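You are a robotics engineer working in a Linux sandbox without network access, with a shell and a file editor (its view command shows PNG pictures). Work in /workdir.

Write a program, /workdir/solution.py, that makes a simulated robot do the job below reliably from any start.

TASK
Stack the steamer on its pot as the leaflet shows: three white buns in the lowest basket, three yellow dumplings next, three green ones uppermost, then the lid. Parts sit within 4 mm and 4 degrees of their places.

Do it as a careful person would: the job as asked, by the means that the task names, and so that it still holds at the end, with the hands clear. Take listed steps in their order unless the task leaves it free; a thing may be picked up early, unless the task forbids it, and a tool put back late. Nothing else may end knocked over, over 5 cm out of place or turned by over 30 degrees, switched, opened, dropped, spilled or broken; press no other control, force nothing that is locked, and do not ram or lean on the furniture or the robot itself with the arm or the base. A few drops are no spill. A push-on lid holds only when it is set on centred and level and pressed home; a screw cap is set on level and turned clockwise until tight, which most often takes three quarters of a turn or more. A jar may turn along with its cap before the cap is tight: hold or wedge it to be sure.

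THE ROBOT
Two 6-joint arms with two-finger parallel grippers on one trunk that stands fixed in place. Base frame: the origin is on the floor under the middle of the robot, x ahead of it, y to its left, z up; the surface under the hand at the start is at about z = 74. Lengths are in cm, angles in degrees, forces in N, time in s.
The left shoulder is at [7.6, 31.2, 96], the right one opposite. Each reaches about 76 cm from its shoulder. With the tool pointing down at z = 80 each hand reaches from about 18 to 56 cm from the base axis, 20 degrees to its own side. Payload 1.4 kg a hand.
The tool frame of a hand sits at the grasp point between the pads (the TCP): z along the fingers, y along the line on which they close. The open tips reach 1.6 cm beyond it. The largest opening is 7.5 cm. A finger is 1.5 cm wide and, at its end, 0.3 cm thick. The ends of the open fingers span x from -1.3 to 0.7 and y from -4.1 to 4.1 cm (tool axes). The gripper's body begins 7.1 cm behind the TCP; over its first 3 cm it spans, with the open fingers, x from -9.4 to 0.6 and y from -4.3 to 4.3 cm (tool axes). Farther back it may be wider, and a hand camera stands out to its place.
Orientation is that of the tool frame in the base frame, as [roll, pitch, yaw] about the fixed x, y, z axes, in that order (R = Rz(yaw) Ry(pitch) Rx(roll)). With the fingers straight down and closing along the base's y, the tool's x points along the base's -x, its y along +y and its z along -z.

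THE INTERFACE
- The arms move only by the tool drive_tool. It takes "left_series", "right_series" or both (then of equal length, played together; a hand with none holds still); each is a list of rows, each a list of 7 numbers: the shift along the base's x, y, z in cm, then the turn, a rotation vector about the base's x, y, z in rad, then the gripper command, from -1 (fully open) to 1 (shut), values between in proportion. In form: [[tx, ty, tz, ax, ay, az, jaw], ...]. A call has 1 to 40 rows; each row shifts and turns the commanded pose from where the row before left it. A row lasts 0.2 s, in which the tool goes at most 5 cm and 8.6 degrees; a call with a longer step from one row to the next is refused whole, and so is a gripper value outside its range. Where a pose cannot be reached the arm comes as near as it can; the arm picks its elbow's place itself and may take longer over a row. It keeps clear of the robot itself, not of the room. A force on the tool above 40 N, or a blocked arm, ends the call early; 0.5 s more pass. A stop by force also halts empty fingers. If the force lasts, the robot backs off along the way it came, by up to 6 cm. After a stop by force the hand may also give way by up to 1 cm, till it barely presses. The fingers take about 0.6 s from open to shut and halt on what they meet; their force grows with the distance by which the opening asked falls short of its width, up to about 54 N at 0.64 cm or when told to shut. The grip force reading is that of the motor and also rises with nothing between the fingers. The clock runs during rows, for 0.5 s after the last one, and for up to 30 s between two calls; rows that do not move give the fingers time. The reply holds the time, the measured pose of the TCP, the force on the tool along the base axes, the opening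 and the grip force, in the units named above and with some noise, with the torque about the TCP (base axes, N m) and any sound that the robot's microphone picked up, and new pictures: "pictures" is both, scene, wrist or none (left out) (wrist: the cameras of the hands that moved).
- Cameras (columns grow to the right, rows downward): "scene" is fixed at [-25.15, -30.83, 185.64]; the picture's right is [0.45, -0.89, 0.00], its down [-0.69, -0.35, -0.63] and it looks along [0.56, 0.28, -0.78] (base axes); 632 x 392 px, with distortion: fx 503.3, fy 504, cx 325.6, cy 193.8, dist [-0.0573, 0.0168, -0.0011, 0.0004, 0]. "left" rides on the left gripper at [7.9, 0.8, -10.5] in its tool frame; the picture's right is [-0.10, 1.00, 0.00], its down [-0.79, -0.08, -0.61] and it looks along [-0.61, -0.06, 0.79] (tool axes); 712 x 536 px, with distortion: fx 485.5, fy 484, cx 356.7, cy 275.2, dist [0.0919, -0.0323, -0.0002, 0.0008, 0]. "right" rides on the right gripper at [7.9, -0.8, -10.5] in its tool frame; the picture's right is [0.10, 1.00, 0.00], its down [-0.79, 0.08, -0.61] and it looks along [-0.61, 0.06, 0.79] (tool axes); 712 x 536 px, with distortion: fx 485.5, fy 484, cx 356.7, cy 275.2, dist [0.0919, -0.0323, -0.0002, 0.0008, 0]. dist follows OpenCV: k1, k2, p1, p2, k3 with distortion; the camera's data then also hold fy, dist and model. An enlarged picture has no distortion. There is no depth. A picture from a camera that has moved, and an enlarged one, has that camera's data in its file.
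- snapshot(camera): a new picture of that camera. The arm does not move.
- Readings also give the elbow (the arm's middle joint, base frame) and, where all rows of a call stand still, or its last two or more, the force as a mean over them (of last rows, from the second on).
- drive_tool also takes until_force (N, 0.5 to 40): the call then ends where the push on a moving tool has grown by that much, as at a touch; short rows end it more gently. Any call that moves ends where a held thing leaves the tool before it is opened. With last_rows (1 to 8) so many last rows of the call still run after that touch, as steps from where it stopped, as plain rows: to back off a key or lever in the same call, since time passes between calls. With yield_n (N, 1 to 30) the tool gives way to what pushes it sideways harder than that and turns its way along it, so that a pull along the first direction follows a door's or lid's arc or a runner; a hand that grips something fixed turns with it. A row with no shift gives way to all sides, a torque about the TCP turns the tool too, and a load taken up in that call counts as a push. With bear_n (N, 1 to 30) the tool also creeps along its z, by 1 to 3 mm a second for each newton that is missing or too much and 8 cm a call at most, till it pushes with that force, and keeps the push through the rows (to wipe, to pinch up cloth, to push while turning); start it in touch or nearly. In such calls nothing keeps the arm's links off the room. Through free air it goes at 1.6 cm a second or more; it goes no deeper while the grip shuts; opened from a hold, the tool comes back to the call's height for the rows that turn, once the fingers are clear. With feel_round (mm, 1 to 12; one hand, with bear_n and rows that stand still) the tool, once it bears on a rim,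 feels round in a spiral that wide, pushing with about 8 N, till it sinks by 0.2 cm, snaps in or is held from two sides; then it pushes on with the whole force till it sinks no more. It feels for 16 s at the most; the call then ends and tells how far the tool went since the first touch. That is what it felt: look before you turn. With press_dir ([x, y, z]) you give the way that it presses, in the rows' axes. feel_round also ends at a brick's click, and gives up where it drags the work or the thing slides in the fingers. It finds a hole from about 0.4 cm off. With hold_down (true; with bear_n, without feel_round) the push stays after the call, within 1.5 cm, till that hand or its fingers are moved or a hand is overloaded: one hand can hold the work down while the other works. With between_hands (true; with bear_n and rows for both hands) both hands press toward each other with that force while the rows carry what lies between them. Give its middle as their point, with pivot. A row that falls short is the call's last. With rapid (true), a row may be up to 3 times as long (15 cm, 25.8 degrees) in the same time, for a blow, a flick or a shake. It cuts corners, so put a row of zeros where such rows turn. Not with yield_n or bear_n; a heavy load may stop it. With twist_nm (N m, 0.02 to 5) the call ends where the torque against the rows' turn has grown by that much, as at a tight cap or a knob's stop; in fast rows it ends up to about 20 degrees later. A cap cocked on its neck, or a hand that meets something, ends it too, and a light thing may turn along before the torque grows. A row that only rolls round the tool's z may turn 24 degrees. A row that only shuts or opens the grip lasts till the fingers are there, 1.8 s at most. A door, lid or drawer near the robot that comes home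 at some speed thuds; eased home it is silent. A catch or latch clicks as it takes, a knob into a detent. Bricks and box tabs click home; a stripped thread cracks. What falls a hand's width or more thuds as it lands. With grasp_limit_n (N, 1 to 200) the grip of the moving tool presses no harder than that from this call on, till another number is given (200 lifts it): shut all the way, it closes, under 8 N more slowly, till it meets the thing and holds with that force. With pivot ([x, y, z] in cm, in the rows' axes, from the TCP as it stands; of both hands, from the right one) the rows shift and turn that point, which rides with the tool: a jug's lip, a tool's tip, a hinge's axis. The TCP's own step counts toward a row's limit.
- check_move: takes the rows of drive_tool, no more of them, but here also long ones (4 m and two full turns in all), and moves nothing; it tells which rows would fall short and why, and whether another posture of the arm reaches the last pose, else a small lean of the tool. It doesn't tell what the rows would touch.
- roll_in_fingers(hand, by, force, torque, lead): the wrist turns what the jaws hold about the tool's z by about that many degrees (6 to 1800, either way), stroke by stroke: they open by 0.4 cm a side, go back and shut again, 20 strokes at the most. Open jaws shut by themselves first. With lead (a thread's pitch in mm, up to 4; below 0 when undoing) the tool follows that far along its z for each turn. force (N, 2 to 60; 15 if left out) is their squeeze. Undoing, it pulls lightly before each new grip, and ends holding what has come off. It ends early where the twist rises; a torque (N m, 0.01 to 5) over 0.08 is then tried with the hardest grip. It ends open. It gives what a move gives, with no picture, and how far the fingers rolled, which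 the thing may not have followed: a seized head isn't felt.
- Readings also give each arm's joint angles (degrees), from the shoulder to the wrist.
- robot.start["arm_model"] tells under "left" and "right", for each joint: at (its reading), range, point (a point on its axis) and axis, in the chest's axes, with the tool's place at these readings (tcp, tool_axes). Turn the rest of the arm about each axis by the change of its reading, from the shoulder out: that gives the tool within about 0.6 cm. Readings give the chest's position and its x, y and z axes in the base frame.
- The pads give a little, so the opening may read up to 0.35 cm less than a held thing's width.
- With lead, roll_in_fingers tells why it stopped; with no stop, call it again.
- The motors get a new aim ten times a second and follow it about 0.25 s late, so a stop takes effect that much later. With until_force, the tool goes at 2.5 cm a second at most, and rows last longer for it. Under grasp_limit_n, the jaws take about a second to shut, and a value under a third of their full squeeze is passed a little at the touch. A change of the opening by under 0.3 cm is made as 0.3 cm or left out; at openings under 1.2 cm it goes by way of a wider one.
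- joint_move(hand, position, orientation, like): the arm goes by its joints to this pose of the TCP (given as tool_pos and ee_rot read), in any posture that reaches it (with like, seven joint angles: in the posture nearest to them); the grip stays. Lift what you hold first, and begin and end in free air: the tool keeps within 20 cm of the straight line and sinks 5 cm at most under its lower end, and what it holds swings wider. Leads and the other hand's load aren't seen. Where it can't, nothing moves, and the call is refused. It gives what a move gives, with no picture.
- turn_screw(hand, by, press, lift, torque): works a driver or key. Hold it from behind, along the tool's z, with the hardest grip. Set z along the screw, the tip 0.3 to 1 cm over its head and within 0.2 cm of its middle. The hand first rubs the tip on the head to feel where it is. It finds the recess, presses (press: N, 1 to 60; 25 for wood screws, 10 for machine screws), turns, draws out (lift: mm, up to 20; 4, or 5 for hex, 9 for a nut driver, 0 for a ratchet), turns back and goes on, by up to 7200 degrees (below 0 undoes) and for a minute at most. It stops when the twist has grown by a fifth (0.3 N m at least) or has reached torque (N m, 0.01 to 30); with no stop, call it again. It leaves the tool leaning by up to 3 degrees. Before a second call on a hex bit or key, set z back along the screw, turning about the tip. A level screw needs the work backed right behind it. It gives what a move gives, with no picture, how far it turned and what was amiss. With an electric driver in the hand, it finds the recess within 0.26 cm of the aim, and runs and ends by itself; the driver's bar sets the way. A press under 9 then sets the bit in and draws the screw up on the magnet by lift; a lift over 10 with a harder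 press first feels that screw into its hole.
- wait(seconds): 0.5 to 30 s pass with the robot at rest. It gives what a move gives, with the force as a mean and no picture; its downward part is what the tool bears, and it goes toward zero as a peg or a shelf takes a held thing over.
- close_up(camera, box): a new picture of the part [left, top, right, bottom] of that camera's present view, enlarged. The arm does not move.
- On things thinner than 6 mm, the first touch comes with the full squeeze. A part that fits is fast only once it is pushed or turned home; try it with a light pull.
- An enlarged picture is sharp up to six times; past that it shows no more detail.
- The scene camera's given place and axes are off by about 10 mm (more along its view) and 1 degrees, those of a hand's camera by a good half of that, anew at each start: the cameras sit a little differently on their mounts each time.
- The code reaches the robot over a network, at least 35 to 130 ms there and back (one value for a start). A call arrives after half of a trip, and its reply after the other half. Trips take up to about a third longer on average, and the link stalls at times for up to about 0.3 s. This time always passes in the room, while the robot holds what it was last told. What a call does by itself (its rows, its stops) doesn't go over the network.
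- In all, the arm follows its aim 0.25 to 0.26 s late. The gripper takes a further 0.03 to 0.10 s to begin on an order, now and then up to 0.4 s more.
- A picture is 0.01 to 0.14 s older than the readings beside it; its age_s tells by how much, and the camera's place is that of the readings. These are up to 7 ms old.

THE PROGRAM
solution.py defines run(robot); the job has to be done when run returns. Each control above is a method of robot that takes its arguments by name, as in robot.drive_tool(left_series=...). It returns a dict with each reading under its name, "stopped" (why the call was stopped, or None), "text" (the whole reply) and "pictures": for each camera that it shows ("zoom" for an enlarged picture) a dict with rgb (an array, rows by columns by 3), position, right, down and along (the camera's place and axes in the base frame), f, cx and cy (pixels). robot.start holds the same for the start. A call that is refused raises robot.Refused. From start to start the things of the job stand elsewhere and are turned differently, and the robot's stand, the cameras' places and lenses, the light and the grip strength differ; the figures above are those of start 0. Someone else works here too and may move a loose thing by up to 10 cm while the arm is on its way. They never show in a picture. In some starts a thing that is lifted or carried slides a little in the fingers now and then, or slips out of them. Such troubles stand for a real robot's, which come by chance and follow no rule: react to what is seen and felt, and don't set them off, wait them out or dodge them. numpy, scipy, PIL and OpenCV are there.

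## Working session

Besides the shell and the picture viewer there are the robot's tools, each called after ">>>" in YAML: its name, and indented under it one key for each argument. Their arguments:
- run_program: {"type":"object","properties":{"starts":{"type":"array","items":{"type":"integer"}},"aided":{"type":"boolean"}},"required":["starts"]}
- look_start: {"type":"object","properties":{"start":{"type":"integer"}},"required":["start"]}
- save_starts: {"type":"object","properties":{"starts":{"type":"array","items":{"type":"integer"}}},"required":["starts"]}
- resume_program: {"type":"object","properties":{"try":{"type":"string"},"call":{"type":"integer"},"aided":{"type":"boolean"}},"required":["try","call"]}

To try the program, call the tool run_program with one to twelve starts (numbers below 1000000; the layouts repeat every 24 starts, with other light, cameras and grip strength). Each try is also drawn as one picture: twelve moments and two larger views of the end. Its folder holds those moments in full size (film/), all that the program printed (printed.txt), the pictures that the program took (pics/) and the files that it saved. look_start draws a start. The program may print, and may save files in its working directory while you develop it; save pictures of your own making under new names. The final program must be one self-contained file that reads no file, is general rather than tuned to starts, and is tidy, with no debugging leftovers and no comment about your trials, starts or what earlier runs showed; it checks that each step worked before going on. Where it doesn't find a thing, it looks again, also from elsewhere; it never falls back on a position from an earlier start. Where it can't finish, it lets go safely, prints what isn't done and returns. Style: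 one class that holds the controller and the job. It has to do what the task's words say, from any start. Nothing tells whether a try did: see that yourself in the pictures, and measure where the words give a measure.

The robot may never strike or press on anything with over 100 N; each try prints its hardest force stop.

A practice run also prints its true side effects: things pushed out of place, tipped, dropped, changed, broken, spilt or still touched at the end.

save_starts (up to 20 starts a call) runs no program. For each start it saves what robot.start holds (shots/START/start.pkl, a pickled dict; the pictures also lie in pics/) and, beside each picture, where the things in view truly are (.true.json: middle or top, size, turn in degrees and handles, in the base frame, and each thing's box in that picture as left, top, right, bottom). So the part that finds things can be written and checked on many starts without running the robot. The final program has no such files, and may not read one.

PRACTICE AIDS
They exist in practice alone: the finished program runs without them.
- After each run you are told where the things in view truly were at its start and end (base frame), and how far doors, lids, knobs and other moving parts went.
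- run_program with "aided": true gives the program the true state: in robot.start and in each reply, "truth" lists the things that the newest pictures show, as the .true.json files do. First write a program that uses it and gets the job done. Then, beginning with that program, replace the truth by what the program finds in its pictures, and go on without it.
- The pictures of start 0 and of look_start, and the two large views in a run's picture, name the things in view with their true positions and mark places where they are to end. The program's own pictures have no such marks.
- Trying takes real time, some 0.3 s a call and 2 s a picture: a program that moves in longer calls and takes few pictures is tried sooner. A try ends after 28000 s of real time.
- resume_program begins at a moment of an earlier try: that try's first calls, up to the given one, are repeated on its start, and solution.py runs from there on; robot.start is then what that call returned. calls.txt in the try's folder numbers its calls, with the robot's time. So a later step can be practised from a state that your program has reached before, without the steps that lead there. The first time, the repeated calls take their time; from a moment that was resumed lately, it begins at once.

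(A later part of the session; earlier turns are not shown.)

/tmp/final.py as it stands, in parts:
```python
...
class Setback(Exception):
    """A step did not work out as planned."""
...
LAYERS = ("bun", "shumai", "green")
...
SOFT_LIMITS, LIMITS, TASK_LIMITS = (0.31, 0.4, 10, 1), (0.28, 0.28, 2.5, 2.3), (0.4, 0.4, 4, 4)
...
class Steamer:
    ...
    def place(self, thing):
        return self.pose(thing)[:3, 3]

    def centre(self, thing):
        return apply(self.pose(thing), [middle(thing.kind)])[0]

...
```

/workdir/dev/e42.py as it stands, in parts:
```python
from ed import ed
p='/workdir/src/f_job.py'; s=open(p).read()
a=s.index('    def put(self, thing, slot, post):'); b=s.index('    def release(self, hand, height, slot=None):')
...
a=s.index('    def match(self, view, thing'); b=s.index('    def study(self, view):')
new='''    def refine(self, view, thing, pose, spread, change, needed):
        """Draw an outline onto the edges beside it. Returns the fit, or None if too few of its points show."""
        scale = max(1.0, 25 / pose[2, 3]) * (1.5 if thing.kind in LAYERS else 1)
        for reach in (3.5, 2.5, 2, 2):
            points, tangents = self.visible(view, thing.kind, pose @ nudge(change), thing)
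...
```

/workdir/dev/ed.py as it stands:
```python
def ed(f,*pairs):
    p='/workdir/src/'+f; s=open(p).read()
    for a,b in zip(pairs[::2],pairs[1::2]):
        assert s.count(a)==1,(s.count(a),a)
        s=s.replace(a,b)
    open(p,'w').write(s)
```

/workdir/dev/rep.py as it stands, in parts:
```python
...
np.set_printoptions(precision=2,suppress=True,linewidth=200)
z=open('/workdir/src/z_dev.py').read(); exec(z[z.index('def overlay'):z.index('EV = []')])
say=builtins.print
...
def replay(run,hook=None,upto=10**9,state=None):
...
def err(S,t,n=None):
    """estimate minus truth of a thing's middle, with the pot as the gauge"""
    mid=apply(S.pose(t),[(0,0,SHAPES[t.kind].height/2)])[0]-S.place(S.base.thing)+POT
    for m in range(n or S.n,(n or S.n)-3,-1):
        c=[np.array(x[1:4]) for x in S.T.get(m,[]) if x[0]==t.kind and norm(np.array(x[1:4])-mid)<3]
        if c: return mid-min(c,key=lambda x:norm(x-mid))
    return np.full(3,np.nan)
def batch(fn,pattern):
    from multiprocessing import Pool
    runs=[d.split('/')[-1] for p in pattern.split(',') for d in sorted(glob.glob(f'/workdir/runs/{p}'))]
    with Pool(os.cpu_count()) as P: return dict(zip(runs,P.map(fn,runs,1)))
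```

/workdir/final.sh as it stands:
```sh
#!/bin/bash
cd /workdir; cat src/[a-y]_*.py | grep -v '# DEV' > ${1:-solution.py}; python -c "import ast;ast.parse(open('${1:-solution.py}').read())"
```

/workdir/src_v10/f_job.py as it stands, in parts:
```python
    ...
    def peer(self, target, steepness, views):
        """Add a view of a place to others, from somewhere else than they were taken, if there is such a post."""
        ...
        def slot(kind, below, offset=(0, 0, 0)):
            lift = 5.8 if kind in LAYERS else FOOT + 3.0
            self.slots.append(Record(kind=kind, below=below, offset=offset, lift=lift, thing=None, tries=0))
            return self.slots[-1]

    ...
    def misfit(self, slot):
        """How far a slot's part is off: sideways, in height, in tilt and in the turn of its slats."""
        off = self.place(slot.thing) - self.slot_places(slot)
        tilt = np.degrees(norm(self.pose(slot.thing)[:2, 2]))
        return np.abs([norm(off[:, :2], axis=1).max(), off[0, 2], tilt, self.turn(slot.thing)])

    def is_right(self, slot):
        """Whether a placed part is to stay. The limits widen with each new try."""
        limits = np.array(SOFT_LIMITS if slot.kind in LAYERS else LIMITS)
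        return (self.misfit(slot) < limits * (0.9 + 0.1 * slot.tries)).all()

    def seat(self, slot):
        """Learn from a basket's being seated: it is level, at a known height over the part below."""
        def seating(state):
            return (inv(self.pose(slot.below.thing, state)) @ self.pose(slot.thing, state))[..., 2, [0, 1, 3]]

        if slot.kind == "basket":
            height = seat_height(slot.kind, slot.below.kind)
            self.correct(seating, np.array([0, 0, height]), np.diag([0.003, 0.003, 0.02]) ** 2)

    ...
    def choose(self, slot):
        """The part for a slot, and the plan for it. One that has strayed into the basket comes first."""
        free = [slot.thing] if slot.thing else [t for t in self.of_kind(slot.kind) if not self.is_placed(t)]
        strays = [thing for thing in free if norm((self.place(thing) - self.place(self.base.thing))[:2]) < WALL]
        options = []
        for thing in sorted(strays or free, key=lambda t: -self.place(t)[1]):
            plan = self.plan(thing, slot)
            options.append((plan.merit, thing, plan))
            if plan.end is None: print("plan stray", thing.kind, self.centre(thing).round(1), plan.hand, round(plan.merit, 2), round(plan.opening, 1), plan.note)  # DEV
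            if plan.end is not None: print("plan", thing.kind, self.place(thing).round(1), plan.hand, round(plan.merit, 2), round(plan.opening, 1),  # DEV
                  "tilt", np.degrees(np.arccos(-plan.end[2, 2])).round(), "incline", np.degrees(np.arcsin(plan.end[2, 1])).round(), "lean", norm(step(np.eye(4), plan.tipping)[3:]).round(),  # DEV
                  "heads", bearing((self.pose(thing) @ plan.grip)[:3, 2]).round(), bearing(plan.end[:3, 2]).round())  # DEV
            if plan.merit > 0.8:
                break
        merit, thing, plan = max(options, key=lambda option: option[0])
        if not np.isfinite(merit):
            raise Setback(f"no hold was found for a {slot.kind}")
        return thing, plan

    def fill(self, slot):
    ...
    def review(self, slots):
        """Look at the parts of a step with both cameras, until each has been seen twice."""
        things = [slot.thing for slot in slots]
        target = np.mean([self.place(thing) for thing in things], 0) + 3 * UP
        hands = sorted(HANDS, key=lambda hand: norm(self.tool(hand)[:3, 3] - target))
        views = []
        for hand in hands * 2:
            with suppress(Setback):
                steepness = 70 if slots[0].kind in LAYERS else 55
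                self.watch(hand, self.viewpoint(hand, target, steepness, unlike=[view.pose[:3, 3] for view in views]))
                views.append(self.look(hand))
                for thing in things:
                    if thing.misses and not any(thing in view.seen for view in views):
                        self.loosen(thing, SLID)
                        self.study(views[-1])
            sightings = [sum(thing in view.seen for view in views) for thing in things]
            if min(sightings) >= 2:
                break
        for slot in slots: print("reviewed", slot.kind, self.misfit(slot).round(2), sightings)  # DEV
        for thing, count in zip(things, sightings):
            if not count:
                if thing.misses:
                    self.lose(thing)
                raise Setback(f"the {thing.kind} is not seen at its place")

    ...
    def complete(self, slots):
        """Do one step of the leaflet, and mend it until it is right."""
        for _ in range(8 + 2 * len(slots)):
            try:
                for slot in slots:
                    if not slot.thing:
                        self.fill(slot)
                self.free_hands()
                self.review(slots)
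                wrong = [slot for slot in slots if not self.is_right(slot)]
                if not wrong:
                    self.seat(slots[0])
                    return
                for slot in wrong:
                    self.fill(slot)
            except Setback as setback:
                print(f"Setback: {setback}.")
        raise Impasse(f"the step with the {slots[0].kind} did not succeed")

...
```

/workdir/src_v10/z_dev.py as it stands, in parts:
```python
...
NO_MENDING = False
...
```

```bash
cd /workdir/dev; for b in 033 035 036 040; do python ana.py $b | grep '!' | sed "s/^/$b /" | cut -c1-230; done
```

```text
033 32   B0.10 b(+0.02,+0.08)  b(-0.04,-0.03)  b(-0.07,-0.06)  B0.10 s(+0.02,-0.02)  s(-0.04,-0.03)  s(-0.17,+0.04)  B0.32 g(-0.18,+0.08)  g(-0.34,+0.07)! g(-0.17,-0.06) 
033 36   B0.00 b(-0.28,-0.02)  b(+0.36,+0.07)! b(-0.17,-0.06)  B0.10 - - - B0.22 - - -
035 27   B1.06 b(+0.62,-1.32)! b(-0.04,+0.17)! b(-0.67,+2.54)!T131 B0.14 - - -
035 39   B0.14 b(+0.22,+0.08)  b(+0.16,-0.03)  b(+0.03,-0.06)  B0.10 s(+0.12,+0.08)  s(+0.06,+0.07)  s(+0.13,+0.04)  B0.22 g(+0.02,+0.18)  g(+0.06,+0.07)  g(-0.17,-0.06)!
035 45   B0.76 b(+0.62,-0.12)! b(+1.16,-0.03)! b(+0.63,+0.54)! B0.85 s(+0.52,+0.18)! s(+1.26,+0.17)! s(+0.73,+0.84)! B0.85 g(+0.62,+0.08)! g(+1.26,+0.17)! g(+0.63,+0.64)!
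035 48   B0.41 b(+0.32,-0.12)  b(+0.16,+0.17)! b(+0.13,-0.16)  B0.30 s(+0.32,-0.02)  s(+0.16,-0.13)  s(+0.23,+0.04)  B0.14 g(+0.12,-0.02)  g(+0.16,-0.03)  g(-0.17,-0.06) 
036 55   B0.10 b(-0.18,-0.02)  b(-0.04,+0.07)  b(-0.27,+0.04)  B0.10 s(+0.12,+0.18)  s(-0.04,+0.17)  s(-0.17,+0.24)  B0.14 g(+0.12,-0.02)  g(+0.06,+0.07)  g(-0.17,+0.24)!
036 60   B0.22 b(+0.22,+0.18)  b(-0.24,+0.27)! b(+0.13,+0.14)  B0.10 s(-0.08,+0.08)  s(-0.14,-0.03)  s(-0.07,+0.24)  B0.22 g(+0.02,+0.08)  g(+0.16,+0.07)  g(-0.07,+0.14) 
```

```bash
cd /workdir/dev; cat > /tmp/e2.py <<'EOF'
from ed import ed
ed('f_job.py',
'''    def is_right(self, slot):
        """Whether a placed part is to stay. The limits widen with each new try."""
        limits = np.array(SOFT_LIMITS if slot.kind in LAYERS else LIMITS)
        return (self.misfit(slot) < limits * (0.9 + 0.1 * slot.tries)).all()

    def seat(self, slot):
        """Learn from a basket's being seated: it is level, at a known height over the part below."""
''','''    def fits(self, slot):
        """For each kind of misfit, whether it is small enough for the part to stay. Each new try widens the limits."""
        return self.misfit(slot) < np.multiply(SOFT_LIMITS if slot.kind in LAYERS else LIMITS, 0.9 + 0.1 * slot.tries)

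    def seat(self, slot):
        """A part with about the right height and tilt rests flat on the one below, which sharpens the estimate."""
''',
'''        if slot.kind == "basket":
            height = seat_height''','''        if self.fits(slot)[1:3].all():
            height = seat_height''',
'''                wrong = [slot for slot in slots if not self.is_right(slot)]
                if not wrong:
                    self.seat(slots[0])
                    return
''','''                for slot in slots:
                    self.seat(slot)
                wrong = [slot for slot in slots if not self.fits(slot).all()]
                if not wrong:
                    return
''',
'''        if not np.isfinite(merit):
            raise Setback(f"no hold was found for a {slot.kind}")
''','''        if not np.isfinite(merit):
            self.peer(self.centre(thing), 60, [])
            raise Setback(f"no hand can get a hold of the {slot.kind} at {self.place(thing).round(1)}")
''')
ed('z_dev.py','''    def is_right(self, slot):
        return super().is_right(slot) or NO_MENDING
''','''    pass
''')
EOF
PYTHONPATH=. python /tmp/e2.py; cd ..; ./final.sh /tmp/final.py; python dev/lint.py /tmp/final.py; awk 'length>120' /tmp/final.py; cat dev/rep.py
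```

```text
unused top ['run']
Record unused methods []
Setback unused methods []
Impasse unused methods []
Steamer unused methods []
unused fields []
no docstring: ['__init__']
"""Offline replay of a try's events with the present estimator."""
import os; os.environ['OMP_NUM_THREADS']=os.environ['OPENBLAS_NUM_THREADS']='1'
import sys, pickle, glob, time, builtins
SRC=os.environ.get('SRC','/workdir/src')
src=''.join(open(f).read() for f in sorted(glob.glob(SRC+'/[a-y]_*.py')))
for pair in filter(None,os.environ.get('SUB','').split('@@')):
    a,b=pair.split('=>'); assert a in src,a; src=src.replace(a,b)
exec(src); cv2.setNumThreads(1)
np.set_printoptions(precision=2,suppress=True,linewidth=200)
z=open('/workdir/src/z_dev.py').read(); exec(z[z.index('def overlay'):z.index('EV = []')])
say=builtins.print
def print(*a,**k): pass
POT=np.array([63.3,3.9,74])
class Done(Exception): pass
def save(S,f):
    T=S.T; S.T=None; pickle.dump(S.__dict__,open(f,'wb')); S.T=T
def replay(run,hook=None,upto=10**9,state=None):
    d=f'/workdir/runs/{run}/'; start,EV=pickle.load(open(d+'events.pkl','rb'))
    files=[f for f in sorted(glob.glob(d+'pics/*.png'),key=lambda f:int(os.path.basename(f).split('_')[0])) if '/000_' not in f]
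    S=Steamer(Record(start=start)); S.steps=S.lay_out(); V={}; places={}; S.T={e[1]:e[3] for e in EV if e[0]=='truth'}; S.run_name=run
    def un(x):
        if isinstance(x,list): return [un(y) for y in x]
        if isinstance(x,dict): return {k:un(y) for k,y in x.items()}
        if isinstance(x,tuple) and len(x)==2 and isinstance(x[0],str):
            if x[0]=='view': return V[x[1]]
            if x[0]=='slot': return S.slots[x[1]]
            if x[0]=='record': return Record(**x[1])
            if x[0]=='thing':
                k,p,h=places[x[1]]; return min(S.of_kind(k),key=lambda t:norm(S.place(t)-p)+50*(t.hand!=h))
        return x
    first=0
    if state:
        T=S.T; S.__dict__.update(pickle.load(open(state,'rb'))); S.T=T; first=S.at; places=S.known; files=files[sum(e[0]=='view' for e in EV[:first]):]
    for S.at,e in list(enumerate(EV))[first:]:
        if e[1]>upto: break
        S.n=e[1]; S.known=places
        if e[0]=='view':
            p=dict(e[3]); p['rgb']=cv2.imread(files.pop(0))[...,::-1].copy(); v=V[e[1]]=S.develop(e[2],p); v.rgb=p['rgb']; v.n=e[1]
            for k in sorted(V)[:-14]: del V[k]
        elif e[0]=='op':
            a=un(e[3])
            if e[2]=='study': a[0].log=[]
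            if hook: hook(S,'before',e[2],a)
            getattr(S,e[2])(*a)
            if e[2] in('hand_over','lose'):
                for arm in S.arms.values():
                    if arm.load is a[0]: arm.load=None
            if e[4]: places=e[4]
            if hook: hook(S,'after',e[2],a)
    return S
def err(S,t,n=None):
    """estimate minus truth of a thing's middle, with the pot as the gauge"""
    mid=apply(S.pose(t),[(0,0,SHAPES[t.kind].height/2)])[0]-S.place(S.base.thing)+POT
    for m in range(n or S.n,(n or S.n)-3,-1):
        c=[np.array(x[1:4]) for x in S.T.get(m,[]) if x[0]==t.kind and norm(np.array(x[1:4])-mid)<3]
        if c: return mid-min(c,key=lambda x:norm(x-mid))
    return np.full(3,np.nan)
def batch(fn,pattern):
    from multiprocessing import Pool
    runs=[d.split('/')[-1] for p in pattern.split(',') for d in sorted(glob.glob(f'/workdir/runs/{p}'))]
    with Pool(os.cpu_count()) as P: return dict(zip(runs,P.map(fn,runs,1)))
```

```bash
cd /workdir/dev; cat > t43.py <<'EOF'
from rep import *
def fn(run):
    out=[]
    def hook(S,when,op,a):
        if op=='seat' and when=='before':
            slots=[s for s in S.steps if s[0] is a[0]][0]
            e0=[err(S,s.thing)-err(S,s.below.thing)*(s.kind in LAYERS) for s in slots]; m0=[S.misfit(s) for s in slots]; f0=[S.fits(s).all() for s in slots]
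            for s in slots: S.seat(s)
            for s,e,m,f in zip(slots,e0,m0,f0): out.append((s.kind,e,err(S,s.thing)-err(S,s.below.thing)*(s.kind in LAYERS),m,S.misfit(s),f,S.fits(s).all()))
    try: replay(run,hook)
    except Exception as e: say(run,'ERR',repr(e))
    return out
R=batch(fn,'040_*'); O=sum(R.values(),[])
for k in ('basket','bun','shumai','green','lid'):
    o=[x for x in O if x[0]==k]
    say(k,len(o),'rms before',np.sqrt(np.nanmean([x[1]**2 for x in o],0)).round(3)*10,'after',np.sqrt(np.nanmean([x[2]**2 for x in o],0)).round(3)*10,'max change',np.max([abs(x[3]-x[4]) for x in o],0),'fits',sum(x[5] for x in o),sum(x[6] for x in o))
EOF
nproc; time timeout 560 python t43.py
```

```text
2
basket 36 rms before [0.44 0.51 0.37] after [0.45 0.49 0.08] max change [0.04 0.08 0.1  0.  ] fits 36 36
bun 36 rms before [0.76 0.52 0.28] after [0.79 0.54 0.1 ] max change [0.02 0.05 0.28 0.  ] fits 36 35
shumai 36 rms before [1.08 0.75 0.12] after [1.06 0.75 0.06] max change [0.01 0.03 0.2  0.  ] fits 35 35
green 36 rms before [0.77 0.72 0.21] after [0.8  0.74 0.09] max change [0.04 0.05 0.23 0.  ] fits 35 36
lid 12 rms before [0.49 0.5  1.02] after [0.5  0.5  0.49] max change [0.03 0.1  0.21 0.  ] fits 12 12
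real	3m47.671s
user	7m18.471s
sys	0m5.063s
```

```bash
cd /workdir; ./final.sh; cp solution.py final_v11.py; cp -r src src_v11; diff final_v10.py solution.py; grep -n -i "#\|trial\|start " solution.py | grep -v "^.*# ----" | cut -c1-150
```

```text
1618,1621c1618,1620
<     def is_right(self, slot):
<         """Whether a placed part is to stay. The limits widen with each new try."""
<         limits = np.array(SOFT_LIMITS if slot.kind in LAYERS else LIMITS)
<         return (self.misfit(slot) < limits * (0.9 + 0.1 * slot.tries)).all()
---
>     def fits(self, slot):
>         """For each kind of misfit, whether it is small enough for the part to stay. Each new try widens the limits."""
>         return self.misfit(slot) < np.multiply(SOFT_LIMITS if slot.kind in LAYERS else LIMITS, 0.9 + 0.1 * slot.tries)
1624c1623
<         """Learn from a basket's being seated: it is level, at a known height over the part below."""
---
>         """A part with about the right height and tilt rests flat on the one below, which sharpens the estimate."""
1628c1627
<         if slot.kind == "basket":
---
>         if self.fits(slot)[1:3].all():
1855c1854,1855
<             raise Setback(f"no hold was found for a {slot.kind}")
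---
>             self.peer(self.centre(thing), 60, [])
>             raise Setback(f"no hand can get a hold of the {slot.kind} at {self.place(thing).round(1)}")
1921c1921,1923
<                 wrong = [slot for slot in slots if not self.is_right(slot)]
---
>                 for slot in slots:
>                     self.seat(slot)
>                 wrong = [slot for slot in slots if not self.fits(slot).all()]
1923d1924
<                     self.seat(slots[0])
39:STRETCH = 51.0                                   # shoulder to wrist, just short of straight
42:FRICTION = np.array([0.33, 0.2, 0.5, 0.65, 0.58, 0.77])  # how far an unloaded joint trails its aim
43:DRAG = np.array([0, 0.14, 0.09, 0.35, 1.2, 0])           # and how much farther for each N m on it
44:DROOP = np.array([0, 0.04, 0.02, 0.1, 0.7, 0])           # how far it gives to each N m of the arm's weight
45:GIVE = np.array([0.7, 0.7, 0.7, 5.7, 5.7, 5.7])          # and to each N m of a load
46:DRIFT = np.array([0.03, 0.03, 0.03, 0.05, 0.05, 0.05])   # how far the commanded pose may stray from its record
49:LEAD_IN = 1.2 * np.eye(6)[0]                     # a last swing that takes up the backlash of the first joint
52:FREE_PACE, LADEN_PACE = 4.0, 2.5                 # cm a row
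55:ARM_MARGIN = 2.0                                 # extra room between the two arms
56:VIEW_LEAD = 22.0                                 # from the fingers' line to the clear part of the picture
57:FINGERTIP = (0.55, 0.13, 1.6)                    # x, y beyond the pad, z
59:# What the filter learns about an arm, six numbers each: usual value and spread.
67:    "illusion": (np.zeros(6), [0.1, 0.1, 0.1, 2, 2, 2]),   # how far off a dumpling seems between the fingers
72:FOOT, FLOOR = 0.8, 1.2                           # a basket's foot and slats, above its bottom
73:WALL = 7.55                                      # radius of the middle of a basket's wall
74:RING = 3.65                                      # radius on which the dumplings sit
77:# rings: (radius, height, half that shows it); hull: (radius, height) of a convex body;
78:# solids: (inner radius, outer radius, bottom, top); spots: (radius, height) showing the tint.
112:# How a part is held: at which height and where on the fingers, how wide they may read on it and when
113:# just clear of it, and how hard they grip; its mass (kg).
121:DROPS = (0, 0.4, 0.8)                            # heights over the slats at which a dumpling may be let go
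122:RIM_GAP = 0.35                                   # room that the fingers keep to the basket as they let go
123:REACH_MARGIN = 0.7                               # a held basket may hang this much farther out than planned
124:LIFT = 3.5                                       # how far above its grip a hand is clear of a part
127:# Tolerances of a trim: shifts along and turns about x, y, z.
134:# How far a placed part may be off: sideways, in height, in tilt and in the turn of its slats.
137:# Tool poses well above the table: place, heading, tilt.
150:# Spreads of a thing's pose: shifts along x, y, z and tilts about x, y.
151:STANDING = (1.0, 1.0, 0.02, 0.1, 0.1)            # newly found on a flat top
152:NUDGED = (0.5, 0.5, 0.05, 0.5, 0.5)              # touched where it stands
153:SHIFTED = (0.25, 0.25, 0.05, 0.5, 0.5)           # touched in the stack
154:CARRIED = (0.08, 0.04, 0.08, 0.8, 0.8)           # after a move in the fingers
155:SLID = (0.7, 0.7, 0.7, 6, 6)                     # after a slide in the fingers, or askew in the stack
156:TUMBLED = (0.6, 0.6, 0.6, 12, 12)                # newly found, and not upright
158:# The tilts at which a dumpling that fell may come to rest, and those of the tool that sets it upright.
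683:        trials = self.random.normal(size=(40, 6)) @ factor.T
684:        blur = np.median(project(view, apply(pose @ nudge(trials), points)).std(0).max(1))
687:            trials = best + width * self.random.normal(size=(count, 6)) @ factor.T
688:            trials[count // 2] = best
690:            total, shown = edge_score(view, maps, pose @ nudge(trials), points, tangents)
691:            oddness = (np.linalg.solve(factor, trials.T) ** 2).sum(0)
692:            best = trials[np.argmax(total / np.maximum(shown, 0.7 * shown[count // 2] + 1) - 0.003 * oddness)]
1246:        start = self.posture[hand].joints
1385:        start = joints = self.posture[hand].joints
1405:        """Aims from start to end, one a row."""
1407:        poses = forward(hand, start + shares[:, None] * (end - start))
1413:        return [start + share * (end - start) for share in np.interp(times * rows[-1], rows, shares)]
```

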